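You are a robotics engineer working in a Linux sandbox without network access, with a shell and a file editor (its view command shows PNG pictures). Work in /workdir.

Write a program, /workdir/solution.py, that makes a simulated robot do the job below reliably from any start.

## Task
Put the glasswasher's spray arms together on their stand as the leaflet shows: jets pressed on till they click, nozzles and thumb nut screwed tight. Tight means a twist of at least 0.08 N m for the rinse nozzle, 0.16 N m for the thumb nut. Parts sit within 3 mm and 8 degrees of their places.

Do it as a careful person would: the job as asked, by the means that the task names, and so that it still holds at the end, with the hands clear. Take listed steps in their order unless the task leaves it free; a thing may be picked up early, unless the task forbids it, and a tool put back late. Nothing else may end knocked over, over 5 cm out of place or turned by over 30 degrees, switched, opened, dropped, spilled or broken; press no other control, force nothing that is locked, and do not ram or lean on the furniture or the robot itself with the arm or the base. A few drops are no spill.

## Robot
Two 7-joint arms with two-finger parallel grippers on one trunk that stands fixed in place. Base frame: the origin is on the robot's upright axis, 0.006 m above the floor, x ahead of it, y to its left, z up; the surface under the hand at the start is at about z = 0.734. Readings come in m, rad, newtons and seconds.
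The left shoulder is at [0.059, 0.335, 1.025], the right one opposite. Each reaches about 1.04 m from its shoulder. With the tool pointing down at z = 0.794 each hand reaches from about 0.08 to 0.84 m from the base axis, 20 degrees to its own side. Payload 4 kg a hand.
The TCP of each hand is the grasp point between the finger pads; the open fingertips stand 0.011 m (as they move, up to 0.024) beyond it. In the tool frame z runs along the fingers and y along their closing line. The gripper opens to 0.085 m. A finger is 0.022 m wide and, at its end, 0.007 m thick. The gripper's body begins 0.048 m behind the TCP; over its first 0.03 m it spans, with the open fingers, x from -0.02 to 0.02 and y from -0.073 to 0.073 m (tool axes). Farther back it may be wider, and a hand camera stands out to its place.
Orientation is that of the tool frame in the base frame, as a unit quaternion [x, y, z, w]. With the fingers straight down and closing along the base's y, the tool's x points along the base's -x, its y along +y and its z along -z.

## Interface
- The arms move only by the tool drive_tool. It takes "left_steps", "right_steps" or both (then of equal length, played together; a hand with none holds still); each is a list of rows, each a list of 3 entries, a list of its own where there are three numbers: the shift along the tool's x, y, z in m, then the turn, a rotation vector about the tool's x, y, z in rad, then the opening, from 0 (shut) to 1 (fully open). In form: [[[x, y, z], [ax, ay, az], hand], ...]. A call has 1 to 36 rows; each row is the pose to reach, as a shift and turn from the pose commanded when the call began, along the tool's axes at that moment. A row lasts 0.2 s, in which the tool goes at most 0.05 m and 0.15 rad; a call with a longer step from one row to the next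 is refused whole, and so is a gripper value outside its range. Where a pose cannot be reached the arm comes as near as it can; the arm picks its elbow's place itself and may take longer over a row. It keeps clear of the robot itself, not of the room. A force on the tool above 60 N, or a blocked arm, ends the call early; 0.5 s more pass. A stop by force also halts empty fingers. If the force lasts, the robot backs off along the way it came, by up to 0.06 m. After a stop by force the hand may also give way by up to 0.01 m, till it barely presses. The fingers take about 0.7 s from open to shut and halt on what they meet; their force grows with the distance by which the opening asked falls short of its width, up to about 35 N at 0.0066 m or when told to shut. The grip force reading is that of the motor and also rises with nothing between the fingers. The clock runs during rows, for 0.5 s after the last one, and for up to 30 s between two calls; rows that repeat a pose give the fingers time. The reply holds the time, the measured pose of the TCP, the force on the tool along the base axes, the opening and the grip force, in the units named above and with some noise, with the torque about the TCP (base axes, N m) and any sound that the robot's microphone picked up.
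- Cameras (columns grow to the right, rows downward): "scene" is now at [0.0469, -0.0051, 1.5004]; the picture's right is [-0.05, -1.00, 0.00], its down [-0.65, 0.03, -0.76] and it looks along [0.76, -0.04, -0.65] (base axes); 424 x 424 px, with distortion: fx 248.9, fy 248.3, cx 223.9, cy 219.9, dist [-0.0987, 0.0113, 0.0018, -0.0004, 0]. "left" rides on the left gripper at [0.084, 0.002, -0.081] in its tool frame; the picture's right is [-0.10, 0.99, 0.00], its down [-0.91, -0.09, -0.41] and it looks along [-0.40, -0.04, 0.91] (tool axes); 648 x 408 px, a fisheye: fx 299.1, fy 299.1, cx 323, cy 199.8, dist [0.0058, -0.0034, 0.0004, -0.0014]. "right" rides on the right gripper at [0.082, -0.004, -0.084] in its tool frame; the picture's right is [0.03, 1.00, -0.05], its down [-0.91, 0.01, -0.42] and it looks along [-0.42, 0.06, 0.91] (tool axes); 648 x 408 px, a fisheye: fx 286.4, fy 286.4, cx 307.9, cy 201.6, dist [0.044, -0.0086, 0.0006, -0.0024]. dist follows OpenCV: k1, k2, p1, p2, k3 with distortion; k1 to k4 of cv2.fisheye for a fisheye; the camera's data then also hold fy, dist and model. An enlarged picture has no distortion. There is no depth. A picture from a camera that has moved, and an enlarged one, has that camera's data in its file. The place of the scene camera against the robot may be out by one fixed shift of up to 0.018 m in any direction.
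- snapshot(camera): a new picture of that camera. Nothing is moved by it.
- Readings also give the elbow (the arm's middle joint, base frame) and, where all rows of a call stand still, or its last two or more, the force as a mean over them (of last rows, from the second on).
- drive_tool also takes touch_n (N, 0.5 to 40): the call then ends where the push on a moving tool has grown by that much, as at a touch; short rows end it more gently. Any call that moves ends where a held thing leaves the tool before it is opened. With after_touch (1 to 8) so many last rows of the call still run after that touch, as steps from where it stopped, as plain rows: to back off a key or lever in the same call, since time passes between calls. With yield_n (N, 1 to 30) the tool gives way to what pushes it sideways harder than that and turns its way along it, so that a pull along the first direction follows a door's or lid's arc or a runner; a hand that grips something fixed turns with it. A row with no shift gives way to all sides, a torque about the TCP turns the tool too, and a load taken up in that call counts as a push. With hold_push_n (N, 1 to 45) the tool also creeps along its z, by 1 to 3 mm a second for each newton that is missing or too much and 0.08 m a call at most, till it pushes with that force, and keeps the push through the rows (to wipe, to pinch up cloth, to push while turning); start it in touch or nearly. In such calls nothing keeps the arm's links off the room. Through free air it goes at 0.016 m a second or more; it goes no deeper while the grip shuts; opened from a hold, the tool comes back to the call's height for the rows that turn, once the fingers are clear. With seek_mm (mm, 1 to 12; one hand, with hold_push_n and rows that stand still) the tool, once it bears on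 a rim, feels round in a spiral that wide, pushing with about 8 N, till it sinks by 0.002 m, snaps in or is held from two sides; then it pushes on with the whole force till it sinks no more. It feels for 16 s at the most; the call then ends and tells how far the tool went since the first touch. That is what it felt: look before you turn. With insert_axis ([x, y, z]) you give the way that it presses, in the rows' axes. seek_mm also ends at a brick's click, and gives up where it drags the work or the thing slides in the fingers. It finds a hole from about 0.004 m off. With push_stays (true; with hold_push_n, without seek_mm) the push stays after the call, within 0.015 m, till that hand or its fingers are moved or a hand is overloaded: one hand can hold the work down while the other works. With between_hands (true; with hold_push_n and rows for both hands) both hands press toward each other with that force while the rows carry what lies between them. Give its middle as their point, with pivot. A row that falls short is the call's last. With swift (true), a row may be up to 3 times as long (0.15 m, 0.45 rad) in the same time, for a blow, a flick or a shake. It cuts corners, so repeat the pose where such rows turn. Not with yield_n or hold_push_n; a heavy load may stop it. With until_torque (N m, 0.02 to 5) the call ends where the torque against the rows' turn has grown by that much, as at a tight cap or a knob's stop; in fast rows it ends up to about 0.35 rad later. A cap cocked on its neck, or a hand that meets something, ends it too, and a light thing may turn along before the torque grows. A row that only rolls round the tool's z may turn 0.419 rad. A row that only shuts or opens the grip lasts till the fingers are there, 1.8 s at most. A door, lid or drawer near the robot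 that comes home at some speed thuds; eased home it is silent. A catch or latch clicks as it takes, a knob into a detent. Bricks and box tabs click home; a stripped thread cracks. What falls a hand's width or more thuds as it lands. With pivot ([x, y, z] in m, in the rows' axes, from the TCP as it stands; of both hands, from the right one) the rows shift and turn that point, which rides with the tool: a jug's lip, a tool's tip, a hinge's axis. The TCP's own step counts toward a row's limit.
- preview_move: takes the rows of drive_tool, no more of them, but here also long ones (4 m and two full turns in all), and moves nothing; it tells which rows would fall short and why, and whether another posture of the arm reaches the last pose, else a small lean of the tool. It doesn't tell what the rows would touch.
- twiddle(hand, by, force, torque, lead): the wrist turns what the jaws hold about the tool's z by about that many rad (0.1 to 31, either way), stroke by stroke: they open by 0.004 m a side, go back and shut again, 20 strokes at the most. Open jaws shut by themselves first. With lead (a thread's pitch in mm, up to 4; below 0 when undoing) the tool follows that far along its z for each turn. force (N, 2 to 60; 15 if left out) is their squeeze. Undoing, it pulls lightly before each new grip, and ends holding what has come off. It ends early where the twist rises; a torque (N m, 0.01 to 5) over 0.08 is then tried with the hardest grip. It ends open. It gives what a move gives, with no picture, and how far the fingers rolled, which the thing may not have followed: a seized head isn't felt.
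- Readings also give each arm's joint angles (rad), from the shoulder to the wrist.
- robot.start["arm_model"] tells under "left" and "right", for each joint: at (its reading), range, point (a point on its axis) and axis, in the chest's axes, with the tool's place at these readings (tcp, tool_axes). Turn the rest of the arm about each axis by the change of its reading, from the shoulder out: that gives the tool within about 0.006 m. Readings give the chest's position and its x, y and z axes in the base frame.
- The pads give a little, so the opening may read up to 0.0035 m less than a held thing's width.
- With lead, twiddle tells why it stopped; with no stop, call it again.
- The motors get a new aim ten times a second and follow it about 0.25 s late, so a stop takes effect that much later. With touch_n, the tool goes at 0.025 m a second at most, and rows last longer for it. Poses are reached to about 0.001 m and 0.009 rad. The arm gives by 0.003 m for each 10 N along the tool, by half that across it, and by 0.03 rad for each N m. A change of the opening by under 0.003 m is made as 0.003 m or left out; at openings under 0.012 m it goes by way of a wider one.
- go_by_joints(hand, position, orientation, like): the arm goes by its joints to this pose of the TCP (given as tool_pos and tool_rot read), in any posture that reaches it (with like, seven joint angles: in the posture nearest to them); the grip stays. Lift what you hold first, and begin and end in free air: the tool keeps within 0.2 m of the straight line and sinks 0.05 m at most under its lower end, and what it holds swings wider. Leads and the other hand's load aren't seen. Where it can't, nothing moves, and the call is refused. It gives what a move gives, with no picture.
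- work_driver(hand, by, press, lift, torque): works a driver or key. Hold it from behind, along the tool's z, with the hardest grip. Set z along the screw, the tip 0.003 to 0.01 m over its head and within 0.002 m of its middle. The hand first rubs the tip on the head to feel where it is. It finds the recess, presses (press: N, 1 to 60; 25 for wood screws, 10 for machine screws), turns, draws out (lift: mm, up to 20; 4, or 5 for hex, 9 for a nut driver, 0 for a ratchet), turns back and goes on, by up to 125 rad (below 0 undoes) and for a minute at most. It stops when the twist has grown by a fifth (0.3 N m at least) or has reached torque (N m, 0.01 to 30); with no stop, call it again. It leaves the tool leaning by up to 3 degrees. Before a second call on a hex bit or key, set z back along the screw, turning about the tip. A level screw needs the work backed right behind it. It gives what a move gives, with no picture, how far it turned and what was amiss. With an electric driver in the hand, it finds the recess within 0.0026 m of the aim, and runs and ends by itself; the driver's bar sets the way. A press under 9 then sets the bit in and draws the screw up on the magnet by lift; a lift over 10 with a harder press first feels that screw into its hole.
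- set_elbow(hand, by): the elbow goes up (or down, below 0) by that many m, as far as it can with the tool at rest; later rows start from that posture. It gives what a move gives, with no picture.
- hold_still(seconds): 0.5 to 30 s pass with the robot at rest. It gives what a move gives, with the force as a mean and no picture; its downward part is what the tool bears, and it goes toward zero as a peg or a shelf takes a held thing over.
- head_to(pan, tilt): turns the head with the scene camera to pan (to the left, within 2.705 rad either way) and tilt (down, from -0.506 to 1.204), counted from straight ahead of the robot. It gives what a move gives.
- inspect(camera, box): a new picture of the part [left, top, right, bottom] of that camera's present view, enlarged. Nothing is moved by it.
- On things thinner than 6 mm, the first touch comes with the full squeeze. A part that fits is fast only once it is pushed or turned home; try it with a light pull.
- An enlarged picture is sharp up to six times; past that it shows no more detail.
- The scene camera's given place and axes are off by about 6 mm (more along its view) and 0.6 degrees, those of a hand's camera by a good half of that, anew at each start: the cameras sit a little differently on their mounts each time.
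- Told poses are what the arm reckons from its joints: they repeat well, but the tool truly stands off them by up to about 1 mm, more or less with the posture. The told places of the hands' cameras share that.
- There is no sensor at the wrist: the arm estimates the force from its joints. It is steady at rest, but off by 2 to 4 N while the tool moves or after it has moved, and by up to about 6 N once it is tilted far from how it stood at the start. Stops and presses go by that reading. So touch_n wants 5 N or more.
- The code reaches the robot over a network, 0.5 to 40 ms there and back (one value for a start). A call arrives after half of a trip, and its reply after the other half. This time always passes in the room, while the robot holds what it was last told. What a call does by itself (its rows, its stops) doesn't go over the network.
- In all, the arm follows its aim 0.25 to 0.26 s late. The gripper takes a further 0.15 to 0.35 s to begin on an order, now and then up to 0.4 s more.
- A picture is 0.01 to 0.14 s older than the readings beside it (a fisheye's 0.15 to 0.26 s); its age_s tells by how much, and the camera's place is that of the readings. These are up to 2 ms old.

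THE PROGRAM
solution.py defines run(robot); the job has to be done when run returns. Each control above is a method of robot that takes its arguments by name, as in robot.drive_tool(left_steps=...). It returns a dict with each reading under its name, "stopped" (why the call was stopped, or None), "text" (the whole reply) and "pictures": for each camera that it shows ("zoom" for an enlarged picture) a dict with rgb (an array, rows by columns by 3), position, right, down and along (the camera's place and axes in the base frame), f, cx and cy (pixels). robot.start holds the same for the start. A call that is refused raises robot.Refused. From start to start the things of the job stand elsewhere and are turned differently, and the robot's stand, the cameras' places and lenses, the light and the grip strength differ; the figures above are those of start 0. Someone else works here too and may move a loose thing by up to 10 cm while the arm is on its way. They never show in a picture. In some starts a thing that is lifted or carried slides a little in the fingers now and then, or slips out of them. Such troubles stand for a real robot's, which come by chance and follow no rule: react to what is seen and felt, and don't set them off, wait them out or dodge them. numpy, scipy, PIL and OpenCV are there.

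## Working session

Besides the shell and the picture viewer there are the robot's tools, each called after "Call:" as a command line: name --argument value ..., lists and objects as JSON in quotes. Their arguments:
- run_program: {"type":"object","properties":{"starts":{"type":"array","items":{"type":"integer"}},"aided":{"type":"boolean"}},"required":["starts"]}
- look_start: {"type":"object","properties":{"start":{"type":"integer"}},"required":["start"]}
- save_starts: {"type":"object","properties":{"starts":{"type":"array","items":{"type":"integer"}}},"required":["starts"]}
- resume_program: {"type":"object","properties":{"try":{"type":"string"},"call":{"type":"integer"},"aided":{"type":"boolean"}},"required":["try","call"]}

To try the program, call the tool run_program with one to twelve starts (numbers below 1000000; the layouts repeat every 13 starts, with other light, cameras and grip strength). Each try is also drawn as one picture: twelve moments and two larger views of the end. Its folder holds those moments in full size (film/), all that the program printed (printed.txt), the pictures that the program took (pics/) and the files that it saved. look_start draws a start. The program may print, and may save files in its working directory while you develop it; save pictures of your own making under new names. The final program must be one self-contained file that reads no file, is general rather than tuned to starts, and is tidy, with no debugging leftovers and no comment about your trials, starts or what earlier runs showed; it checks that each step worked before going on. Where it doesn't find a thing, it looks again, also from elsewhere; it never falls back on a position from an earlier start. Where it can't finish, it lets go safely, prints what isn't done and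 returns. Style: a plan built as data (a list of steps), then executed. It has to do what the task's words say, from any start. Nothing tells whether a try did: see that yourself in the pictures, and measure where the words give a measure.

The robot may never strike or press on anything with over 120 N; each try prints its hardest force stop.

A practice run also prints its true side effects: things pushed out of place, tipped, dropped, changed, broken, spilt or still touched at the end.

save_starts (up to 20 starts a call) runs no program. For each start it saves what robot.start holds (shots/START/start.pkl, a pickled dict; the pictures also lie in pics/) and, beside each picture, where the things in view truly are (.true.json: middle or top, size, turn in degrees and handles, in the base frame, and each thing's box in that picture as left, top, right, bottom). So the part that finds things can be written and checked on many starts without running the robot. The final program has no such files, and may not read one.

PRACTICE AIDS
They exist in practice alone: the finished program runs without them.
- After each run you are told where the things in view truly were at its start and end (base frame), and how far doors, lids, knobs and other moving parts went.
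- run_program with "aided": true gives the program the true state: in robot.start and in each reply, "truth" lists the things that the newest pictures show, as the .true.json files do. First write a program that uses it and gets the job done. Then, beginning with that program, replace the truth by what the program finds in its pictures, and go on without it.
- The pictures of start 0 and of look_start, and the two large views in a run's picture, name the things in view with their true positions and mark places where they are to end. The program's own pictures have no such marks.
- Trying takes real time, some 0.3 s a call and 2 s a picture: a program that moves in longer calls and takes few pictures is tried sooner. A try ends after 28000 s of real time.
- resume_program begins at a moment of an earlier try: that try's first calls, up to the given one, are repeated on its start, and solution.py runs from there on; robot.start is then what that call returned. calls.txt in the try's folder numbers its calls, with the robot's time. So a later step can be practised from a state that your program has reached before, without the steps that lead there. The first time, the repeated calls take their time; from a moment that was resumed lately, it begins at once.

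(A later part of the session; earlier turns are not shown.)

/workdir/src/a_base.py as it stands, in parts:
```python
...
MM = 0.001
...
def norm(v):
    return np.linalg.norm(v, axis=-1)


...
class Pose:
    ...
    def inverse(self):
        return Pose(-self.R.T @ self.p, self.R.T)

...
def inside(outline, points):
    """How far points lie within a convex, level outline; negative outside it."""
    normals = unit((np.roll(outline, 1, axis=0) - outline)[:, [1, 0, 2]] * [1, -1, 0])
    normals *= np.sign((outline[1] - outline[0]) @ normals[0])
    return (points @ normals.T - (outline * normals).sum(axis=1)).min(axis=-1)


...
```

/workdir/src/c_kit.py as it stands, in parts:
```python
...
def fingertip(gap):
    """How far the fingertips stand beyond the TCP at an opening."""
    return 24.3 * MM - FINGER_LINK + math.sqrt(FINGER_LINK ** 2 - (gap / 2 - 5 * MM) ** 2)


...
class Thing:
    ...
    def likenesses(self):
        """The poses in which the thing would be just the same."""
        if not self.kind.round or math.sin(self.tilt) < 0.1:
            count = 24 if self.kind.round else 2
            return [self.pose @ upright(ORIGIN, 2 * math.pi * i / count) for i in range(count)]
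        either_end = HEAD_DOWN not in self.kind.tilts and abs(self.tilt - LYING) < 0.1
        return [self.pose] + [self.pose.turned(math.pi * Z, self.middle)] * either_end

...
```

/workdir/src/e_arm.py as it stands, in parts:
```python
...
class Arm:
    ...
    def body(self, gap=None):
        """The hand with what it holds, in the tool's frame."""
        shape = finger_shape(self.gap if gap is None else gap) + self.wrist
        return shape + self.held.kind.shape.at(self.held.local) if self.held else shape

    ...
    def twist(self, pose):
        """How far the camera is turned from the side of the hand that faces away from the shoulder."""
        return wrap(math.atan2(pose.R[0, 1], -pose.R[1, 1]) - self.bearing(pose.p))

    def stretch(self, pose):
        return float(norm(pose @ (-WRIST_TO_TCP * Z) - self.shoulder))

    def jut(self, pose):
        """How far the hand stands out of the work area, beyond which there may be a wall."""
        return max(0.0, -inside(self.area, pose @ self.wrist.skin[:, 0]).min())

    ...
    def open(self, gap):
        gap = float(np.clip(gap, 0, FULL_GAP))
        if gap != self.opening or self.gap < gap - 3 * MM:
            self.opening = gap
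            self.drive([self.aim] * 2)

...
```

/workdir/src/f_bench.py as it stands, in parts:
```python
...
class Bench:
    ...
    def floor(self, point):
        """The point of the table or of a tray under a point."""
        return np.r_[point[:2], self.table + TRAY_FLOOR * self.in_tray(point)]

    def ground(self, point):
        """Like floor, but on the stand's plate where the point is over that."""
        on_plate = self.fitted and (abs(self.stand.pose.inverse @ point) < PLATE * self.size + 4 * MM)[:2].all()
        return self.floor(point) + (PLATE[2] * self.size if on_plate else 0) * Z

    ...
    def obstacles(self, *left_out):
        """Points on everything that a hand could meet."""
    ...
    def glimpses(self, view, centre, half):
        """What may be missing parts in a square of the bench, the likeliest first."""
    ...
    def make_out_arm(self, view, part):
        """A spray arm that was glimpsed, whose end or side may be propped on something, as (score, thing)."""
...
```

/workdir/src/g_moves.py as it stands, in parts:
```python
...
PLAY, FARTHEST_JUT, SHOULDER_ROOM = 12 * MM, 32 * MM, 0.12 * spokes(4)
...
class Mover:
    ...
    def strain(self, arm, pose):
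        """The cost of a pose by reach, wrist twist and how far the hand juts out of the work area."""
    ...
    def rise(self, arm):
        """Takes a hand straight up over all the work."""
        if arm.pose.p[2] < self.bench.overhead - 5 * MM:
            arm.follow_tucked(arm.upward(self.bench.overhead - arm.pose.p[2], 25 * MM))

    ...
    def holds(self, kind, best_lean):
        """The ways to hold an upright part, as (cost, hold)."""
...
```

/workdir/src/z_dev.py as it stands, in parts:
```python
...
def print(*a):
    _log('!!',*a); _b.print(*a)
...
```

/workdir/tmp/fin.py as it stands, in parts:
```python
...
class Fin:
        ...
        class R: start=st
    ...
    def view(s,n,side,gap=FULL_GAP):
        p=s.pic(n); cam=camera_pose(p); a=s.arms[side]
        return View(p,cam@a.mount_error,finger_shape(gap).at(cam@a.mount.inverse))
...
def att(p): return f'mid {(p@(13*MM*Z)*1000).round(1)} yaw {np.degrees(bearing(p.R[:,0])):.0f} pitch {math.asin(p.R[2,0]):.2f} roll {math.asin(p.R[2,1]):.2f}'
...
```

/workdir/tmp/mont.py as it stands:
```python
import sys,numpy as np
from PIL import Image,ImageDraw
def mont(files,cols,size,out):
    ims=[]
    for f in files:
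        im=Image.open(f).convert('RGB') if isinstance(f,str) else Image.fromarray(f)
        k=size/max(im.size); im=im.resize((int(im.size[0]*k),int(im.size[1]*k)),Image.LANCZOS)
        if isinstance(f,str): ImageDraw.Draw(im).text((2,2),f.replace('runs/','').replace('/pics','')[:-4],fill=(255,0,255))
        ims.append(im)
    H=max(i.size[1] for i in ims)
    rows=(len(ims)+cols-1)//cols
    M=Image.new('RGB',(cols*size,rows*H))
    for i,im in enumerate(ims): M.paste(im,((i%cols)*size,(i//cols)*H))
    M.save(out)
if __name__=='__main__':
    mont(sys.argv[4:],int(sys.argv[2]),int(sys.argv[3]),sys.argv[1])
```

```bash
cd /workdir && cat src/f_bench.py src/c_kit.py
```

```text
# ---------------------------------------------------------------- what is known of the bench

TABLE_GUESS, TRAY_FLOOR, TRAY_RIM = 0.74, 4 * MM, 15 * MM
TILE, FINE = 42 * MM, 1.5 * MM
NO_SHIFT = np.zeros((1, 3))
GLIMPSED, ARM_SEEN, SEEN, STAND_SEEN, KNOWN, PLAIN = 0.18, 0.22, 0.3, 0.33, 0.42, 0.6

Hint = namedtuple('Hint', 'score part eye')


def tray_outlines(views, height, centre, half):
    """Corners of the green patches of a tray's size on a level plane, the most tray-like first."""
    step = 3 * MM
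    points = np.r_[centre[:2], height] + grid(half, step)
    side = math.isqrt(len(points))
    green = np.zeros((side, side), np.float32)
    for view in views:
        green = np.maximum(green, sample(view.colour('green'), view.pixels(points).reshape(side, side, 2)))
    mask = cv2.morphologyEx(np.uint8(green > 0.5), cv2.MORPH_OPEN, np.ones((3, 3)))
    mask = cv2.morphologyEx(mask, cv2.MORPH_CLOSE, np.ones((15, 15)))
    outlines = []
    for contour in cv2.findContours(mask, cv2.RETR_EXTERNAL, cv2.CHAIN_APPROX_NONE)[0]:
        if 0.02 < cv2.contourArea(contour) * step ** 2 < 0.2:
            corners = cv2.boxPoints(cv2.minAreaRect(contour))[:, ::-1] * step + points[0, :2]
            outlines.append(np.c_[corners, [height] * 4])
    return sorted(outlines, key=lambda outline: norm(outline.mean(axis=0)[:2] - centre[:2]))


class Bench:
    """The table, the trays, the stand and the parts, as far as they have been seen."""

    def __init__(self):
        self.table, self.size, self.measured = TABLE_GUESS, MM, False
        self.kit = make_kit(self.size)
        self.trays, self.loose, self.fitted = [], [], {}
        self.hints, self.mirages = [], []

    @property
    def stand(self):
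        return self.fitted['stand']

    @property
    def things(self):
        return self.loose + list(self.fitted.values())

    @property
    def overhead(self):
        """A height of the TCP at which the hand passes over all the work."""
        return self.table + 0.22

    def in_tray(self, point):
        return any(inside(tray, point) > 0 for tray in self.trays)

    def floor(self, point):
        """The point of the table or of a tray under a point."""
        return np.r_[point[:2], self.table + TRAY_FLOOR * self.in_tray(point)]

    def ground(self, point):
        """Like floor, but on the stand's plate where the point is over that."""
        on_plate = self.fitted and (abs(self.stand.pose.inverse @ point) < PLATE * self.size + 4 * MM)[:2].all()
        return self.floor(point) + (PLATE[2] * self.size if on_plate else 0) * Z

    def taken(self, point):
        """Whether a known thing is at a point."""
        return any(thing.kind.shape.distance(thing.pose.inverse @ point[None]) < 4 * MM for thing in self.things)

    def jammed_in(self, part):
        """The tray whose rims a spray arm touches with both its ends, or None."""
        ends = part.pose @ np.outer((-1, 1), part.kind.half_length * X)
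        return next((tray for tray in self.trays if abs(inside(tray, ends) - MM).max() < 6 * MM), None)

    def free_spots(self, part):
        """A few places in the trays, well apart, with room to set a part down, as (room, point)."""
        obstacles, spots = self.obstacles(part), []
        points = [self.floor(point) for tray in self.trays for point in tray.mean(axis=0) + grid(0.16, 0.02)
                  if inside(tray, point) > 0]
        rooms = [norm((obstacles - point)[:, :2]).min() for point in points]
        for room, point in ranked(zip(rooms, points), best_first=True):
            if room > 35 * MM and all(norm(point - other) > 0.07 for _, other in spots):
                spots.append((room, point))
        return spots

    def obstacles(self, *left_out):
        """Points on everything that a hand could meet."""
        points = [thing.points for thing in self.things if thing not in left_out]
        for tray in self.trays:
            inner = tray + 5 * MM * unit(tray.mean(axis=0) - tray)
            for a, b in zip(inner, np.roll(inner, 1, axis=0)):
                points.append(np.linspace(a, b, 45) * [1, 1, 0] + (self.table + TRAY_RIM) * Z)
        return np.vstack(points + [np.empty((0, 3))])

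    def assembly(self, *left_out):
        """The stand with what is on it, in the base frame."""
        things = [thing for thing in self.fitted.values() if thing not in left_out]
        return sum((thing.kind.shape.at(thing.pose) for thing in things), Shape())

    def point(self, seat, height):
        """A point on the axis of a seat."""
        return self.fitted[seat.on].pose @ (np.array([seat.x, 0, height]) * self.size)

    def missing(self):
        names = [thing.kind.name for thing in self.things]
        return [kind for kind in self.kit.values() if kind.colour and names.count(kind.name) < kind.count]

    def candidates(self, views, core, shape, colour, tiles, keep):
        """Fits of an upright thing anywhere on some tiles of the bench, given by their middles, best first."""
        poses = [Pose(tile) for tile in tiles]
        slack = [2 * MM, 2 * MM, 0.5 * MM if self.measured else 6 * MM, 0, 0]
        found = search(views, core, poses, grid(TILE / 2, FINE), FINE, slack + [0], colour, keep, 10 * MM)
        if shape is not core:
            yaws = np.arange(0, math.pi, 0.025)
            found = [search(views, shape, [upright(pose.p, yaw) for yaw in yaws], NO_SHIFT, 2 * FINE,
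                            slack + [0.03], colour, 2)[0] for _, pose in found]
        return ranked(found, best_first=True)

    def fallen(self, view, kind, tiles):
        """Fits of a round part that lies on its side anywhere on some tiles of the bench."""
        shape = kind.core.at(kind.rest(LYING))
        poses = [upright(tile, yaw) for tile in tiles for yaw in np.linspace(0, math.pi, 8, endpoint=False)]
        slack = [2 * MM, 2 * MM, 0.5 * MM, 0, 0, 0.2]
        fits = search([view], shape, poses, grid(TILE / 2, FINE), FINE, slack, kind.colour, 40, 10 * MM)
        return [(score / 2, pose) for score, pose in fits if view.weakest_side(shape, pose) > SEEN][:3]

    def glimpses(self, view, centre, half):
        """What may be missing parts in a square of the bench, the likeliest first."""
        tiles, found = [self.ground(centre + shift) for shift in grid(half, TILE)], []
        for kind in self.missing():
            fits = self.candidates([view], kind.core, kind.shape, kind.colour, tiles, kind.count + 3)
            fits += self.fallen(view, kind, tiles) if kind.round and self.fitted else []
            least = GLIMPSED if kind.round else GLIMPSED / 2
            found += [(score, Thing(kind, pose)) for score, pose in fits if score > least]
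        return [thing for _, thing in ranked(found, best_first=True)]

    def resting(self, view, kind, point, tilt):
        """The best fit of a round part that rests near a point, tipped by an angle, as (score, thing)."""
        rest, turnable = kind.rest(tilt), 0 < tilt < HEAD_DOWN
        shape, shifts = kind.shape.at(rest), grid(12 * MM, MM)
        slack = [2 * MM, 2 * MM, 0.5 * MM, 0, 0, 0.15 * turnable]
        poses = [upright(self.ground(point), yaw) for yaw in (np.arange(0, 2 * math.pi, 0.35) if turnable else [0])]
        score, pose = best_of(search([view], shape, [pose], shifts, MM, slack, kind.colour, 1)[0] for pose in poses)
        if turnable:
            score = min(score, 1.4 * view.weakest_side(shape, pose))
        return score * ramp(view.share_shown(shape, pose), 0.3, 0.8), Thing(kind, pose @ rest)

    def identify(self, view, kinds, point):
        """Which round part rests near a point, and which way up, as (score, thing)."""
        view = view.behind(self.assembly())
        ways = [(kind, tilt) for kind in kinds for tilt in (0, *kind.tilts)]
        fits = [self.resting(view, kind, point, tilt) for kind, tilt in ways if tilt in (0, HEAD_DOWN)]
        if best_of(fits)[0] < PLAIN:
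            fits += [self.resting(view, kind, point, tilt) for kind, tilt in ways if tilt not in (0, HEAD_DOWN)]
        return best_of((score * (0.9 if abs(thing.tilt - PROPPED) < 0.1 else 1), thing) for score, thing in fits)

    def make_out_arm(self, view, part):
        """A spray arm that was glimpsed, whose end or side may be propped on something, as (score, thing)."""
        kind, level, top = part.kind, part.pose, part.kind.height * Z
        toward_eye, slack = unit(view.pose.p - level.p), [3 * MM, 3 * MM, 5 * MM, 0.1, 0.05, 0.03]
        pose = level + 12 * MM * toward_eye
        for span, step in ((1, 2 * FINE), (0.5, FINE)):
            rolls, pitches, yaws, lifts = np.outer((0.6, 0.14, 0.04, 12 * MM), np.linspace(-span, span, 5))
            poses = [pose @ Pose(top, turn(pitch * Y + yaw * Z) @ turn(roll * X)) @ Pose(-top) + lift * toward_eye
                     for roll, pitch, yaw, lift in itertools.product(rolls, pitches, yaws[::2], lifts[::2])]
            score, pose = search([view], kind.shape, poses, grid(4 * step, step), step, slack, kind.colour, 8)[0]
        level_score = match([view], kind.shape, level, kind.colour)
        if score < level_score + 0.08 or pose.p[2] < level.p[2] + 2 * MM:
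            score, pose = level_score, level
        return score * ramp(view.share_shown(kind.shape, pose), 0.4, 0.8), Thing(kind, pose)

    def note(self, score, part, eye):
        """Takes in a find: at once if the part plainly stands upright, and else as a hint."""
        likely, plain = (KNOWN, PLAIN) if part.kind.round else (SEEN, KNOWN)
        if score > plain and part.tilt < 0.2 and not self.taken(part.middle):
            self.loose.append(part)
        elif score > likely:
            self.hints.append(Hint(score, part, eye))

    def weigh_hints(self):
        """Takes the best hints for the parts still missing. A weak one off the trays has to show from two places."""
        for score, part, eye in ranked(self.hints, best_first=True):
            again = any(norm(other.part.middle - part.middle) < 7 * MM and norm(other.eye - eye) > 40 * MM
                        for other in self.hints)
            refuted = sum(norm(mirage - part.middle) < 10 * MM for mirage in self.mirages)
            credible = sum((self.in_tray(part.middle), again, score > PLAIN)) > refuted
            if credible and part.kind in self.missing() and not self.taken(part.middle):
                self.loose.append(part)

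    def check_loose(self, part, view):
        """Makes sure from close by that a loose part lies where it was seen."""
        kind, attitude = part.kind, Pose(R=part.pose.R)
        slack = [2 * MM, 2 * MM, 0.4 * MM, 0, 0, 0.1 * math.sin(part.tilt) if kind.round else 0.03]
        score, pose = search([view.behind(self.assembly())], kind.shape.at(attitude), [Pose(part.pose.p)],
                             grid(6 * MM, MM), MM, slack, kind.colour, 2)[0]
        if score < SEEN:
            self.loose.remove(part)
            self.mirages.append(part.middle)
            raise Trouble(f'the {kind.name} is not where it was seen')
        part.pose = pose @ attitude

    def check_held(self, part, view):
        """Finds how a part lies in the fingers."""
        kind, pose = part.kind, part.pose
        shifts = grid(6 * MM, MM)[:, [0, 2, 1]] @ pose.R.T
        poses = [pose.turned(pitch * pose.R[:, 1], part.middle) for pitch in (0, -0.12, 0.12)]
        yaw = 0 if kind.round else 0.05
        kept = fit([view], kind.shape, pose, [MM, 0.5 * MM, 0.3 * MM, 0.003, 0.01, yaw])
        kept_score = match([view], kind.shape, kept)
        score, slid = search([view], kind.shape, poses, shifts, MM, [3 * MM, 0.5 * MM, 3 * MM, 0.01, 0.1, yaw])[0]
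        if max(score, kept_score) < SEEN:
            raise Trouble(f'the {kind.name} cannot be made out in the fingers')
        part.pose = slid if score > kept_score + 0.04 else kept

    def stack(self):
        """The round things on the spindle, in the stand's frame."""
        return sum((thing.kind.core.at(Pose(thing.local.p)) for thing in self.fitted.values()
                    if thing.parent and thing.parent is self.stand), Shape())

    def find_stand(self, views, centre, half):
        """Looks for the stand in a square of the bench; tells whether it is there."""
        kind, stack = self.kit['stand'], self.stack()
        tiles = [self.floor(centre + shift) for shift in grid(half, TILE)]
        score, pose = self.candidates(views, kind.core + stack, kind.shape + stack, None, tiles, 5)[0]
        if score > STAND_SEEN:
            stand = self.fitted.setdefault('stand', Thing(kind, pose))
            stand.pose = upright(pose.p, stand.pose.yaw + wrap(pose.yaw - stand.pose.yaw, math.pi))
        return score > STAND_SEEN

    def track(self, views):
        """Brings the poses of the stand and of the arms on it up to date, as far as they are in sight."""
        stand = self.stand
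        shape = stand.kind.shape + self.stack()
        on_axis = [thing for thing in self.fitted.values() if thing.parent is stand and thing.kind.round]
        past_arms = [view.behind(self.assembly(stand, *on_axis)) for view in views]
        if in_sight(past_arms, shape, stand.pose):
            poses = [upright(self.floor(stand.pose.p), stand.pose.yaw + yaw) for yaw in np.linspace(-0.2, 0.2, 11)]
            slack = [3 * MM, 3 * MM, 0.2 * MM, 0, 0, 0.03]
            score, pose = search(past_arms, shape, poses, grid(8 * MM, 2 * MM), 2 * MM, slack, keep=2)[0]
            if score > SEEN:
                stand.pose = pose
            elif not self.find_stand(views, stand.pose.p, 0.13):
                raise Trouble('the stand is not where it was seen')
        self.track_arms(views)

    def track_arms(self, views):
        for arm in self.fitted.values():
            if arm.parent is self.stand and not arm.kind.round:
                self.track_arm(arm, views)

    def track_arm(self, arm, views):
        riders = [thing for thing in self.fitted.values() if thing.parent is arm]
        shape = sum((thing.kind.shape.at(thing.local) for thing in riders), arm.kind.shape)
        shape.skin = arm.kind.shape.skin
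        views = [view.behind(self.assembly(arm, *riders)) for view in views]
        if not in_sight(views, shape, arm.pose):
            return
        foot, middle = self.stand.pose @ (arm.seat.z * self.size * Z), arm.kind.height / 2 * Z
        for swing in (0.15, math.pi / 2):
            poses = [upright(foot + middle, arm.pose.yaw + yaw) @ Pose(R=turn(tilt * Y)) @ Pose(-middle)
                     for yaw in np.arange(-swing, swing, 0.025) for tilt in (-0.06, 0, 0.06)]
            slack = [1.5 * MM, 0.5 * MM, 0.5 * MM, 0.02, 0.04, 0.03]
            score, pose = search(views, shape, poses, NO_SHIFT, 2 * FINE, slack, arm.kind.colour, 3)[0]
            if score > ARM_SEEN:
                arm.pose = pose
                return
        raise Trouble(f'the {arm.kind.name} cannot be made out on the stand')

    def sight(self, thing, point, views):
        """The place of a point of a fitted thing, from the edges next to it."""
        views = [view.behind(self.assembly(thing)) for view in views]
        local = thing.pose.inverse @ point
        return fit(views, thing.kind.shape.near(local, 28 * MM), thing.pose, [MM, MM, MM, 0, 0, 0], (0.7, 0.3)) @ local

    def heights_on(self, seat, views):
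        """How far over its seat a part is seen on the seat's axis: a list, empty if it is not there."""
        kind, parent = self.kit[seat.kind], self.fitted[seat.on]
        riders = [thing for thing in self.fitted.values() if thing.rides_on(self.fitted.get(seat.name))]
        views = [view.behind(self.assembly(*riders)) for view in views]
        home = Pose(self.point(seat, seat.z), parent.pose.R)
        poses = [home @ Pose(height * Z) for height in np.arange(0, (seat.tip - seat.z + 1) * self.size, 2 * MM)]
        slack = [0.4 * MM, 0.4 * MM, 2 * MM, 0.02, 0.02, 0]
        score, pose = search(views, kind.core, poses, grid(MM, MM), MM, slack, kind.colour, 3)[0]
        return [(home.inverse @ pose.p)[2]] if score > SEEN else []


# ---------------------------------------------------------------- the kit and the hand

BORE, SPINDLE_TIP = 7.3, 136
PEGS, PEG_FOOT, PEG_TIP = (120, 65, -65, -120), 18, 27
STUDS, STUD_FOOT, STUD_TIP = (95, -95), 14, 22
BAR_GRIPS = {'wash arm': ((44, 92), 27, 4), 'rinse arm': ((44, 62), 13, 3)}
PLATE = np.array([75, 60, 12])
PROPPED, LYING, ON_SPOUT, HEAD_DOWN = 0.5, math.pi / 2, 2.55, math.pi
TILTS = {'bush': (PROPPED, LYING), 'sleeve': (PROPPED, LYING), 'nut': (PROPPED, LYING, HEAD_DOWN),
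         'jet': (PROPPED, LYING, HEAD_DOWN), 'nozzle': (PROPPED, LYING, ON_SPOUT, HEAD_DOWN)}

Hold = namedtuple('Hold', 'pose width')


class Kind:
    """A sort of part: a round core and, for the arms and the stand, a body that gives it a direction."""

    def __init__(self, name, colour, count, radius, height, core, body, size):
        self.name, self.colour, self.count, self.round = name, colour, count, body is None
        self.radius, self.height, self.tilts = radius * size, height * size, TILTS.get(name, ())
        self.core = core.at(Pose(), size)
        self.shape = self.core if self.round else (core + body).at(Pose(), size)
        self.half_length = self.shape.edges[:, 0, 0].max()

    def rest(self, tilt):
        """The part's pose on the floor over the origin, with its top tipped toward x."""
        pose = Pose(R=turn(tilt * Y)) @ Pose(-self.height / 2 * Z)
        return pose + -(pose @ self.shape.edges[:, 0])[:, 2].min() * Z


def pin(foot, tip, x=0.0):
    return post(3.8, foot, tip, 0.8, x=x)


def make_kit(size):
    """The kinds of part by name. Their proportions are in mm; size is the length of one such mm."""
    blade = [(132.4, -12), (139.8, -5.7), (139.8, 5.7), (132.4, 12), (0, 15)]
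    wash = bar(blade + [(-x, -y) for x, y in blade], 1, 16.8)
    rinse = bar(rectangle(116.8, 6.2), 0.5, 12.6)
    spindle = post(21, 12, 20, 1) + post(7, 20, 124, 1.2) + post(4, 124, SPINDLE_TIP, 1)
    spout = ring(4.9, 16) + ring(3.1, 21) + ring(1, 21) + Shape(hulls=post(3.4, 16, 20.5).hulls)
    kinds = [
        ('stand', None, 1, 7, SPINDLE_TIP, spindle, bar(rectangle(*PLATE[:2]), 0, PLATE[2], 0.8)),
        ('wash arm', 'blue', 1, 25, 24, post(25, 0, 24, 0.6, BORE),
         sum((pin(PEG_FOOT, PEG_TIP, x) for x in PEGS), wash)),
        ('rinse arm', 'steel', 1, 18, 20, post(18, 0, 20, 0.6, BORE),
         sum((pin(STUD_FOOT, STUD_TIP, x) for x in STUDS), rinse)),
        ('bush', 'white', 2, 16, 14, post(16, 0, 14, 0.6, BORE), None),
        ('sleeve', 'black', 1, 12.5, 30, post(12.5, 0, 30, 0.6, BORE), None),
        ('nut', 'black', 1, 17, 20, post(16.7, 0, 20, 0.7) + socket(4.4), None),
        ('jet', 'yellow', 4, 9, 18, post(9, 0, 18, 1) + ring(2, 18) + socket(4.2), None),
        ('nozzle', 'brass', 2, 10.4, 21, post(10.3, 0, 16, 0.9) + spout + socket(4.4), None),
    ]
    return {kind[0]: Kind(*kind, size) for kind in kinds}


FULL_GAP, PAD_HALF, FINGER_LINK = 85 * MM, 11 * MM, 57.2 * MM


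def fingertip(gap):
    """How far the fingertips stand beyond the TCP at an opening."""
    return 24.3 * MM - FINGER_LINK + math.sqrt(FINGER_LINK ** 2 - (gap / 2 - 5 * MM) ** 2)


def finger_shape(gap):
    half, tip = gap / 2 / MM, fingertip(gap) / MM
    shape = block((-20, 20), (-63 - half / 4, 63 + half / 4), (-95, -48))
    for side in (-1, 1):
        for width, inner, outer, zs in ((11, half, half + 7.5, (tip - 20, tip)),
                                        (13.5, half, half + 16, (tip - 38, tip - 18)),
                                        (19.5, min(half, 14), half + 32, (-48, tip - 38))):
            shape += block((-width, width), sorted((side * inner, side * outer)), zs)
    return shape.at(Pose(), MM)


def wrist_shape(camera):
    x, y, z = camera / MM
    blocks = [((-30, 30), (-40, 40), (-105, -88)), ((-38, 38), (-38, 38), (-150, -105)),
              ((-55, -28), (-25, 25), (-124, -89)), ((38, x + 20), (y - 25, y + 25), (-125, z + 2)),
              ((-46, 82), (-46, 46), (-175, -147)), ((-46, 46), (-50, 50), (-350, -175))]
    return sum((block(*b) for b in blocks), Shape()).at(Pose(), MM)


def grip_pose(width, lean, lowest=3 * MM):
    """The tool round an upright axis through the origin, its lowest corner at the given height."""
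    axes = tool_axes(0, lean)
    tip = np.array([8 * MM * math.sin(lean), 0, lowest + PAD_HALF * abs(math.sin(lean))])
    return Pose(tip - fingertip(width) * axes[:, 2], axes)


def push_pose(lean, lowest):
    """The shut tool with the lowest part of its fingertips over the origin."""
    axes = tool_axes(0, lean)
    edge = min((axes @ [side * (PAD_HALF - MM), 0, fingertip(0)] for side in (0, -1, 1)), key=lambda point: point[2])
    return Pose(lowest * Z - edge, axes)


class Thing:
    """A part or the stand. It lies loose, or rides on a parent: another thing or an arm."""

    def __init__(self, kind, pose):
        self.kind, self.local, self.parent, self.seat = kind, pose, None, None
        self.came_from, self.seated, self.fast = pose, False, False

    @property
    def pose(self):
        return self.parent.pose @ self.local if self.parent else self.local

    @pose.setter
    def pose(self, pose):
        self.local = self.parent.pose.inverse @ pose if self.parent else pose

    @property
    def points(self):
        return self.pose @ self.kind.shape.skin[:, 0]

    @property
    def middle(self):
        return self.pose @ (self.kind.height / 2 * Z)

    @property
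    def tilt(self):
        return math.acos(np.clip(self.pose.R[2, 2], -1, 1))

    def likenesses(self):
        """The poses in which the thing would be just the same."""
        if not self.kind.round or math.sin(self.tilt) < 0.1:
            count = 24 if self.kind.round else 2
            return [self.pose @ upright(ORIGIN, 2 * math.pi * i / count) for i in range(count)]
        either_end = HEAD_DOWN not in self.kind.tilts and abs(self.tilt - LYING) < 0.1
        return [self.pose] + [self.pose.turned(math.pi * Z, self.middle)] * either_end

    def attach(self, parent, pose=None):
        pose = pose or self.pose
        self.parent = parent
        self.pose = pose

    def rides_on(self, other):
        return self is other or (isinstance(self.parent, Thing) and self.parent.rides_on(other))
```

```bash
cd /workdir && sed -n 1,300p src/h_job.py; cat tmp/fin.py
```

```text
# ---------------------------------------------------------------- the steps of the job

ARM_SAG, ROUGHLY, ONE_SWING = 0.062, 0.1, 0.4
EASY_REACH, PROOF_OF_TWIST = 0.82, 0.7
PUSHES = (13, 18, 22, 26, 30, 34, 39, 44)
AIMS = 0.8 * MM * np.array([ORIGIN, -X, X, Y, -Y, -2 * X])


class Job(Mover):
    """The things that the plan's steps do. Each checks its result and may be called again."""

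    def find_trays(self):
        """Finds the trays roughly with the head's camera, before and after the arms draw back."""
        pictures = [self.link.call('snapshot', camera='scene')['pictures']['scene']]
        for arm in self.arms:
            self.park(arm)
        pan, tilt = self.link.robot.start['head pan, tilt']
        for aside in (0, -0.4, 0.4):
            if aside:
                self.link.call('head_to', pan=float(pan + aside), tilt=float(tilt))
                self.link.call('hold_still', seconds=0.5)
            pictures.append(self.link.call('snapshot', camera='scene')['pictures']['scene'])
            views = [View(picture, camera_pose(picture)) for picture in pictures]
            outlines = tray_outlines(views, self.bench.table, 0.4 * heading(self.ahead), 0.75)
            self.bench.trays = [outline for outline in outlines if norm(outline.mean(axis=0)[:2]) < 1.0][:2]
            if len(self.bench.trays) == 2:
                self.mark_area(self.bench.trays)
                return
        raise Trouble('two trays are not to be seen')

    def outline_tray(self, arm, index):
        """Takes a hand over a tray and measures the tray from there; returns its middle."""
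        bench = self.bench
        middle = bench.trays[index].mean(axis=0)
        self.overlook(arm, middle)
        outlines = tray_outlines([arm.look()], bench.table + TRAY_RIM, middle, 0.3)
        if not outlines or norm(outlines[0].mean(axis=0) - middle) > 0.15:
            raise Trouble('a tray is not where it was seen')
        bench.trays[index] = outlines[0]
        self.mark_area(bench.trays)
        return bench.floor(outlines[0].mean(axis=0))

    def calibrate_cameras(self):
        bench = self.bench
        for index in range(len(bench.trays)):
            arm = self.nearest_arm(bench.trays[index].mean(axis=0), self.arms)
            if arm.calibrated:
                continue
            middle, between = self.outline_tray(arm, index), np.mean(bench.trays, axis=(0, 1))
            view, options = arm.look_at(middle, 0.19), []
            tiles = [bench.floor(middle + shift) for shift in grid(0.15, TILE)]
            scales = [1] if bench.measured else [0.92, 1, 1.08]
            for scale, name in itertools.product(scales, ('bush', 'wash arm', 'sleeve', 'jet')):
                kind = make_kit(bench.size * scale)[name]
                for score, pose in bench.candidates([view], kind.core, kind.core, kind.colour, tiles, 2):
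                    top = pose @ (kind.height * Z)
                    sights = [way.R @ arm.camera.R[:, 2] for way in self.ways_to_look(arm, top)]
                    if score > 0.4 and sights:
                        worth = 4 * norm(np.std(sights, axis=0)) + 40 * min(kind.radius / scale, 16 * MM) + score
                        options.append((norm(top - between) - worth, name, top))
            if not options:
                raise Trouble('no part is to be seen on a tray')
            self.calibrate(arm, *cheapest(options)[1:])

    def take_stock(self, arm, centre, half):
        """Looks for missing parts in a square of the bench, and more closely at whatever may be one."""
        bench = self.bench
        if not bench.missing():
            return
        view = arm.look_at(centre, half)
        glimpses = bench.glimpses(view, centre, half)
        while glimpses:
            first = glimpses.pop(0)
            if first.kind not in bench.missing() or bench.taken(first.middle):
                continue
            if first.kind.round:
                alike = [other for other in [first] + glimpses
                         if other.kind.round and norm(other.middle - first.middle) < 12 * MM]
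                glimpses = [other for other in glimpses if other not in alike]
                kinds = [kind for kind in bench.missing() if any(other.kind is kind for other in alike)]
                score, part = bench.identify(arm.look_at(first.middle, 40 * MM), kinds, first.middle)
            else:
                score, part = bench.make_out_arm(view, first)
            bench.note(score, part, view.pose.p)

    def survey_trays(self):
        """Looks for the missing parts in the trays, the nearer one first."""
        bench, hand = self.bench, min(self.hands, key=lambda arm: arm.parked).pose.p
        bench.hints = []
        for index in np.argsort(norm(np.mean(bench.trays, axis=1) - hand)):
            if bench.missing():
                arm = self.nearest_arm(bench.trays[index].mean(axis=0))
                self.take_stock(arm, self.outline_tray(arm, index), 0.19)
        bench.weigh_hints()

    def find_parts(self, kind):
        """Looks over the trays and the stand, and then round them from other sides, till every part is found.

        Returns the loose parts of one kind. If there is none, the spray arms are swung off what they may hide.
        """
        self.survey_trays()
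        bench = self.bench
        middles = [bench.stand.pose.p] + [bench.floor(tray.mean(axis=0)) for tray in bench.trays]
        asides = [0.08 * heading(self.ahead + angle) for angle in (1.8, -1.8)]
        for aside, middle in [(ORIGIN, middles[0]), *itertools.product(asides, middles)]:
            if bench.missing():
                arm = self.nearest_arm(middle + aside)
                self.overlook(arm, middle + aside)
                for shift in grid(0.14, 0.14)[::2] if aside.any() else NO_SHIFT:
                    self.take_stock(arm, middle + shift, 0.19)
                bench.weigh_hints()
        parts = [part for part in bench.loose if part.kind is kind]
        if not parts:
            if 'wash arm' in bench.fitted:
                self.swing_clear(bench.fitted['wash arm'].pose @ X)
            raise Trouble(f'no {kind.name} is to be found')
        return parts

    def find_stand(self):
        between = np.mean(self.bench.trays, axis=(0, 1))
        for shift in (0, -0.08, 0.08):
            point = between + shift * heading(self.ahead)
            arm = self.nearest_arm(point)
            self.overlook(arm, point)
            if self.bench.find_stand([arm.look_at(point, 0.19)], point, 0.15):
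                return
        raise Trouble('the stand is not to be seen')

    def review(self, arm=None):
        """Looks at the whole assembly from above."""
        point = self.bench.stand.pose.p
        arm = arm or self.nearest_arm(point)
        self.overlook(arm, point, 0.35)
        self.bench.track([arm.look_at(point, 0.17)])

    def shortfall(self, pose):
        """How far the farthest peg or stud would be out of easy reach, with the stand at a pose."""
        seats = pose @ (np.vstack([np.outer(PEGS, X), np.outer(STUDS, Y)]) * self.bench.size)
        distances = [norm((seats - arm.shoulder)[:, :2]) for arm in self.hands]
        return float(np.min(distances, axis=0).max()) - EASY_REACH

    def elbow_room(self, pose):
        """How far the stand's plate would be from the trays, and the wash arm from the loose parts."""
        bench = self.bench
        plate = pose @ (grid(1, 1) * PLATE * bench.size)
        blade = pose @ np.outer(np.linspace(-130, 130, 14), bench.size * X)
        parts = np.vstack([part.points for part in bench.loose if part.kind.round] + [np.full((1, 3), 9.0)])[::3]
        return (-max(inside(tray, corner) for tray in bench.trays for corner in plate),
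                norm((parts[:, None] - blade)[..., :2]).min())

    def slide_stand(self, shift):
        bench = self.bench
        if 'wash arm' in bench.fitted:
            arm = self.shove_arm(bench.fitted['wash arm'], shift, 0)
        else:
            grips = [upright(50 * MM * Z, yaw) @ Pose(10 * MM * X) for yaw in np.arange(0, 2 * math.pi, 0.3)]
            arm = self.shove(bench.stand, grips, 2 * bench.stand.kind.radius, shift, 0)
        self.review(arm)

    def shove_arm(self, part, shift, angle):
        places, width, low = BAR_GRIPS[part.kind.name]
        size = self.bench.size
        grips = [upright(np.array([side * x, 0, low]) * size, yaw)
                 for x in (places if angle else places[:1]) for side in (-1, 1) for yaw in (0, math.pi)]
        return self.shove(part, grips, width * size, shift, angle)

    def keep_stand_near(self):
        """Slides the stand nearer if it has been moved out of reach."""
        bench = self.bench
        pose, table = bench.stand.pose, convex(np.vstack(bench.trays))
        if self.shortfall(pose) < 30 * MM:
            return
        least, options = min(8 * MM, self.elbow_room(pose)[0] - MM), []
        for shift in grid(0.12, 0.01):
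            plate, blade = self.elbow_room(pose + shift)
            if min(plate, self.elbow_room(pose + shift / 2)[0]) > least:
                lacks = np.array([2 * self.shortfall(pose + shift), 4 * (55 * MM - inside(table, pose.p + shift)),
                                  25 * MM - plate, 50 * MM - blade])
                options.append((norm(shift) + 2 * lacks.clip(min=0).sum(), shift))
        if norm(cheapest(options)[1]) > 15 * MM:
            self.slide_stand(cheapest(options)[1])

    def true_up(self, tolerance=0.05, offset=0.0):
        """Swings the spray arms to the headings that the leaflet shows, or to an offset from them."""
        bench = self.bench
        for _ in range(10):
            arms = [part for part in bench.fitted.values() if part.seat and not part.kind.round]
            angles = [wrap(bench.stand.pose.yaw + part.seat.yaw + offset - part.pose.yaw, math.pi) for part in arms]
            if max(map(abs, angles), default=0) < tolerance:
                return
            worst = int(np.argmax(np.abs(angles)))
            self.review(self.shove_arm(arms[worst], ORIGIN, np.clip(angles[worst], -ONE_SWING, ONE_SWING)))
        raise Trouble('the spray arms do not stay where they are swung')

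    def swing_clear(self, point):
        """Swings the spray arms so that a point lies between their ends."""
        stand, sector = self.bench.stand.pose, math.pi / (2 if 'rinse arm' in self.bench.fitted else 1)
        offset = wrap(bearing(point - stand.p) + sector / 2 - stand.yaw, sector)
        self.true_up(2 * ROUGHLY, np.clip(offset, -2 * ONE_SWING, 2 * ONE_SWING))

    def places_for(self, part, count):
        """The free spots for a part, each with so many headings from straight outward on, as (cost, pose)."""
        return [(norm(spot - part.pose.p) / 0.15 + (50 * MM / room) ** 2,
                 upright(spot, self.nearest_arm(spot).bearing(spot) + 2 * math.pi * i / count))
                for room, spot in self.bench.free_spots(part) for i in range(count)]

    def tipping_grasp(self, part, places, tilt):
        """The cheapest way to take a part to one of the places and let it settle there at a tilt."""
        rests = [(30 * short ** 2, part.kind.rest(tilt + short)) for short in (0, 0.2, 0.37)]
        holds = [(cost, hold) for cost, hold in self.tipping_holds(part)
                 if any((rest @ hold.pose).R[2, 2] < FLATTEST for _, rest in rests)]
        goals = [(cost + extra, place @ rest) for cost, place in places for extra, rest in rests]
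        return self.choose_grasp(part, holds, goals, 30 * MM)

    def standing_up(self, part):
        return self.tipping_grasp(part, self.places_for(part, 8), 0)

    def laying_ready(self, part):
        """The cheapest way to lay a part at a place from which it can then be stood up."""
        here, places = part.pose, []
        for cost, place in self.places_for(part, 2):
            part.pose = place @ part.kind.rest(LYING)
            places.append((cost + self.standing_up(part).cost, place))
        part.pose = here
        return self.tipping_grasp(part, places, LYING)

    def set_right(self, parts):
        """Takes one of the parts to a free spot and stands it up, or lays it so that it can be stood up next.

        Where no hand can get at any of them, the spray arms are swung out of the way.
        """
        bench, small = self.bench, [part for part in parts if part.kind.round]
        grasp = cheapest(map(self.standing_up, small)) or cheapest(map(self.laying_ready, small))
        if not grasp:
            self.swing_clear(parts[0].middle)
            bench.loose = []
            raise Trouble(f'no hand can get at the {parts[0].kind.name}')
        self.pick(grasp)
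        self.set_down(grasp.arm, grasp.goal)
        bench.loose.remove(grasp.part)
        self.true_up(ROUGHLY)

    def grasp_for(self, part, seat):
        """The cheapest way to take an upright part to a seat; low on the spindle it may slide down the last bit."""
        bench, kind = self.bench, part.kind
        home, low_on_spindle = bench.point(seat, seat.z), seat.on == 'stand' and seat.z < 100
        goals = [(150 * drop + (0 if kind.round or step % 12 == 0 else 8 + abs(wrap(step, 12))),
                  upright(home + drop * Z, bench.stand.pose.yaw + seat.yaw + step * math.pi / 12))
                 for step in range(24) for drop in ((0, 20 * MM, 35 * MM) if low_on_spindle else (0,))]
        holds = self.holds(kind, 0.5 if seat.z < 50 and low_on_spindle else 0.15)
        return self.choose_grasp(part, holds, goals, (seat.tip - seat.z) * bench.size + 20 * MM)

    def fetch(self, seat):
        """Takes up a part for a seat. Returns the arm and the part's heading on the stand."""
        bench, kind = self.bench, self.bench.kit[seat.kind]
        self.keep_stand_near()
        for _ in range(5):
            parts = self.find_parts(kind)
            grasp = cheapest(self.grasp_for(part, seat) for part in parts if part.tilt < 0.3 or not kind.round)
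            if not kind.round and bench.jammed_in(parts[0]) is not None:
                self.pull_free(parts[0])
            elif grasp:
                self.pick(grasp)
                return grasp.arm, grasp.goal.yaw - bench.stand.pose.yaw
            else:
                self.set_right(parts)
        raise Trouble(f'no hand can take a {seat.kind} to its place')

    def study(self, arm, where, pose_at):
        """Takes two pictures of a point of the assembly, from about where the hand is to work on it."""
        bench, part, views = self.bench, arm.held, []
        for wide in (True, False):
            point = where()
            self.travel(arm, self.viewpoint(arm, pose_at(point), point, views))
            marks = bench.assembly().skin[:, 0] if wide else point + 30 * MM * spokes(8)
            if part:
                view = arm.look(np.vstack([marks, part.middle + (part.kind.radius + 12 * MM) * spokes(8)]))
                bench.check_held(part, view)
                views.append(view.behind(part.kind.shape.at(part.pose)))
            else:
                views.append(arm.look(marks))
            (bench.track if wide else bench.track_arms)(views)
        return views

    def sagged(self, seat, tip):
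        """The pose of the tip of a peg or stud once its arm, which is loose on the spindle, is pressed down."""
        if not seat.x:
            return Pose(tip)
        arm, size = self.bench.fitted[seat.on], self.bench.size
        outward = np.sign(seat.x) * heading(arm.pose.yaw)
        drop = max(0.0, tip[2] - arm.pose.p[2] - (seat.tip - ARM_SAG * abs(seat.x)) * size)
        way = (seat.tip * size - arm.kind.height / 2) / abs(seat.x * size) * outward - Z
        return Pose(tip + drop * way, turn(ARM_SAG * np.cross(Z, outward)))

    def offer(self, arm, seat, yaw, aside):
        """Lines the held part up over its seat and lowers it as far as it goes or as the hand has room to.

        Returns the pose that the hand came down from, and the height of the seat's tip.
        """
        bench, part = self.bench, arm.held
exec(open('/workdir/tmp/dev.py').read())
import json,os
from PIL import Image
class Fin:
    def __init__(s,run):
        s.dir=f'/workdir/runs/{run}/pics/'; n=run.split('start')[1]
        st=pickle.load(open(f'/workdir/shots/{n}/start.pkl','rb'))
        class R: start=st
        s.job=Job(R); s.arms={a.side:a for a in s.job.arms}
        s.truth=json.load(open(f'/workdir/shots/{n}/pics/000_scene.true.json'))['things']
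        b=s.bench=s.job.bench; T=lambda n:[t for t in s.truth if t['name']==n]
        b.size=T('wash arm')[0]['size'][0]/279.6; b.kit=make_kit(b.size); b.table=T('spindle stand')[0]['foot_top_z'][0]; b.measured=True
        t=T('spindle stand')[0]; b.fitted['stand']=Thing(b.kit['stand'],upright([*t['centre'][:2],b.table],np.radians(t['yaw'])))
        fs=sorted(f[:-4] for f in os.listdir(s.dir) if f.endswith('.png') and not f.startswith('000'))
        for i,f in enumerate(fs):
            side=f.split('_')[1]
            if side in s.arms and not s.arms[side].calibrated:
                ns=[g for g in fs[i+2:i+10] if g.endswith('zoom')]; p=s.pic(ns[1]); cam=camera_pose(p)
                d=unit(cam.R@np.r_[(np.array(p['rgb'].shape[1::-1])/2-[p['cx'],p['cy']])/p['f'],1])
                N={'bearing bush':'bush','wash arm':'wash arm','spacer sleeve':'sleeve','wash jet':'jet'}
                t=min((t for t in s.truth if t['name'] in N),key=lambda t:norm(np.cross(np.array(t['centre'])-cam.p,d)))
                s.cal(ns,s.arms[side],b.kit[N[t['name']]],np.r_[t['centre'][:2],t['foot_top_z'][0]+b.kit[N[t['name']]].height])
            if side in s.arms and len(b.trays)<2:
                v=s.view(f,side); c=v.pose@(0.39*Z); o=tray_outlines([v],b.table+TRAY_RIM,c,.3)[0]
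                if all(norm(o.mean(0)-x.mean(0))>.1 for x in b.trays): b.trays.append(o)
        s.job.mark_area(b.trays)
    def pic(s,n):
        n=n if isinstance(n,str) else f'{n:03d}_zoom'
        p=json.load(open(s.dir+n+'.json')); p['rgb']=np.array(Image.open(s.dir+n+'.png').convert('RGB')); return p
    def view(s,n,side,gap=FULL_GAP):
        p=s.pic(n); cam=camera_pose(p); a=s.arms[side]
        return View(p,cam@a.mount_error,finger_shape(gap).at(cam@a.mount.inverse))
    def cal(s,ns,arm,kind,top):
        guess=np.r_[np.zeros(6),top,1.0]; doubt=np.r_[[3*MM]*3,[0.005]*3,0.01,0.01,MM,0.003]; state,S=guess,[]
        def misses(values):
            error, found = Pose(values[:3], turn(values[3:6])), [(values - guess) / doubt]
            for camera, seen in S:
                miss = (camera @ error).inverse @ values[6:9] - seen * values[9]
                found.append((miss - 0.8 * unit(seen) * (miss @ unit(seen))) / (0.2 * MM))
            return np.concatenate(found)
        for n in ns:
            top=state[6:9]; v=s.view(n,arm.side)
            poses = [Pose(top + share * (v.pose.p - top)) for share in np.linspace(-0.12, 0.12, 11)]
            score, found = search([v], kind.core.at(Pose(-kind.height * state[9] * Z), state[9]), poses, grid(14 * MM, MM), MM, [5 * MM] * 3 + [0] * 3)[0]
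            if score<.45: continue
            S.append((v.pose @ arm.mount_error.inverse, v.pose.inverse @ found.p / state[9]))
            state = least_squares(misses, state, x_scale=doubt, loss='soft_l1').x
            arm.mount_error=Pose(state[:3], turn(state[3:6]))
        arm.calibrated=True
def att(p): return f'mid {(p@(13*MM*Z)*1000).round(1)} yaw {np.degrees(bearing(p.R[:,0])):.0f} pitch {math.asin(p.R[2,0]):.2f} roll {math.asin(p.R[2,1]):.2f}'
def sheet(ims,cols,size,out='/workdir/tmp/o.png'):
    ims=[cv2.resize(i,(size,size)) for i in ims]; ims+=[np.zeros_like(ims[0])]*(-len(ims)%cols)
    Image.fromarray(np.vstack([np.hstack(ims[i:i+cols]) for i in range(0,len(ims),cols)])).save(out)
```

```bash
cd /workdir && cat > tmp/r5.py <<'E'
exec(open('/workdir/tmp/fin.py').read())
run,side,far=('059_start85','left',368)
f=Fin(run); b=f.bench; kind=b.kit['wash arm']; job=f.job
v=f.view(far,side); tray=min(b.trays,key=lambda t:norm(t.mean(0)-v.pose@(0.39*Z)))
b.missing=lambda:[kind]
s,t=max((b.make_out_arm(v,g) for g in b.glimpses(v,b.floor(tray.mean(0)),0.19)),key=lambda r:r[0])
b.loose=[t]
print(att(t.pose), tray.round(3), b.table, 'inside hub',inside(tray,t.middle), inside(tray,t.pose@np.outer((-1,-.5,0,.5,1),kind.half_length*X)))
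obst=b.obstacles(t)
for arm in job.hands:
  for c,hold in job.holds(kind,.5):
    for pose in t.likenesses():
        p=pose@hold.pose; body=arm.body(hold.width+PLAY)
        st=max(job.strain(arm,p),job.strain(arm,p+50*MM*Z))
        if abs(arm.twist(p))>2 or arm.side=='right': continue
        fingers, wrist = ((p @ shape.skin[:, 0])[:, 2].min() for shape in (body, arm.wrist))
        pts=p.inverse@obst[norm(obst-p.p)<.28]
        print(arm.side,f'lean {math.asin(hold.pose.R[2,0]):.2f} x {(hold.pose@(fingertip(hold.width)*Z))[0]*1000:.0f} w {hold.width*1000:.0f} strain {st:.1f} stretch {arm.stretch(p):.3f} jut {arm.jut(p):.3f} fing {(fingers-b.ground(p.p)[2])*1000:.1f} wrist {(wrist-b.table)*1000:.0f} rise {body.rise(pts,p.R[2],1.5*MM)*1000:.1f}')
E
python3 tmp/r5.py | awk 'NR<8 || /x -?[34][0-9] /|| NR%7==1'
```

```text
mid [665.5 301.  768.5] yaw 11 pitch 0.03 roll -0.51 [[0.586 0.036 0.755]
 [0.503 0.278 0.755]
 [0.786 0.376 0.755]
 [0.869 0.133 0.755]] 0.74 inside hub 0.031567794298673776 [ 0.0125  0.027   0.0379  0.0487 -0.0098]
left lean 0.00 x 0 w 54 strain inf stretch 0.582 jut 0.135 fing -1.8 wrist 92 rise 13.0
left lean 0.00 x 0 w 54 strain inf stretch 0.582 jut 0.132 fing -2.1 wrist 92 rise 13.2
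left lean 0.00 x 0 w 54 strain inf stretch 0.582 jut 0.137 fing -1.7 wrist 89 rise 12.6
left lean 0.00 x 0 w 54 strain inf stretch 0.582 jut 0.129 fing -2.2 wrist 91 rise 13.0
left lean 0.00 x -47 w 29 strain inf stretch 0.535 jut 0.123 fing 1.5 wrist 94 rise 11.3
left lean 0.00 x 47 w 29 strain inf stretch 0.629 jut 0.150 fing 4.3 wrist 97 rise 0.0
left lean 0.15 x 1 w 54 strain inf stretch 0.534 jut 0.119 fing -1.3 wrist 92 rise 11.3
left lean 0.15 x -46 w 29 strain inf stretch 0.486 jut 0.109 fing 1.5 wrist 91 rise 11.2
left lean 0.15 x 48 w 29 strain inf stretch 0.581 jut 0.136 fing 4.3 wrist 94 rise 0.0
left lean 0.30 x 2 w 54 strain inf stretch 0.488 jut 0.111 fing -2.0 wrist 81 rise 11.8
left lean 0.30 x -45 w 29 strain inf stretch 0.439 jut 0.092 fing 1.5 wrist 85 rise 11.5
left lean 0.42 x 3 w 54 strain inf stretch 0.451 jut 0.088 fing -1.9 wrist 76 rise 10.3
left lean 0.42 x -44 w 29 strain inf stretch 0.403 jut 0.075 fing 1.5 wrist 77 rise 10.9
left lean 0.42 x 3 w 54 strain inf stretch 0.451 jut 0.092 fing 6.8 wrist 85 rise 0.0
left lean 0.54 x -43 w 29 strain inf stretch 0.369 jut 0.057 fing 1.5 wrist 67 rise 9.4
left lean 0.54 x 51 w 29 strain inf stretch 0.463 jut 0.084 fing 4.3 wrist 70 rise 0.0
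left lean 0.66 x -42 w 29 strain inf stretch 0.339 jut 0.036 fing 1.4 wrist 57 rise 10.0
left lean 0.80 x 6 w 54 strain 0.3 stretch 0.367 jut 0.003 fing -1.8 wrist 54 rise 11.9
left lean 0.80 x -41 w 29 strain 3.6 stretch 0.312 jut 0.011 fing 1.4 wrist 44 rise 10.0
left lean 0.92 x 6 w 54 strain inf stretch 0.355 jut 0.048 fing -4.0 wrist 21 rise 12.8
left lean 0.92 x -41 w 29 strain inf stretch 0.297 jut 0.000 fing 1.3 wrist 32 rise 10.0
```

```bash
cd /workdir && python3 tmp/mont.py tmp/o.png 2 640 runs/059_start85/pics/368_zoom.png $(ls runs/059_start85/film/* | tail -1) && ls runs/059_start85/film
```

```text
00_0s.png
01_32s.png
02_80s.png
03_120s.png
04_177s.png
05_255s.png
06_395s.png
07_545s.png
08_676s.png
09_795s.png
10_983s.png
11_1144s.png
```

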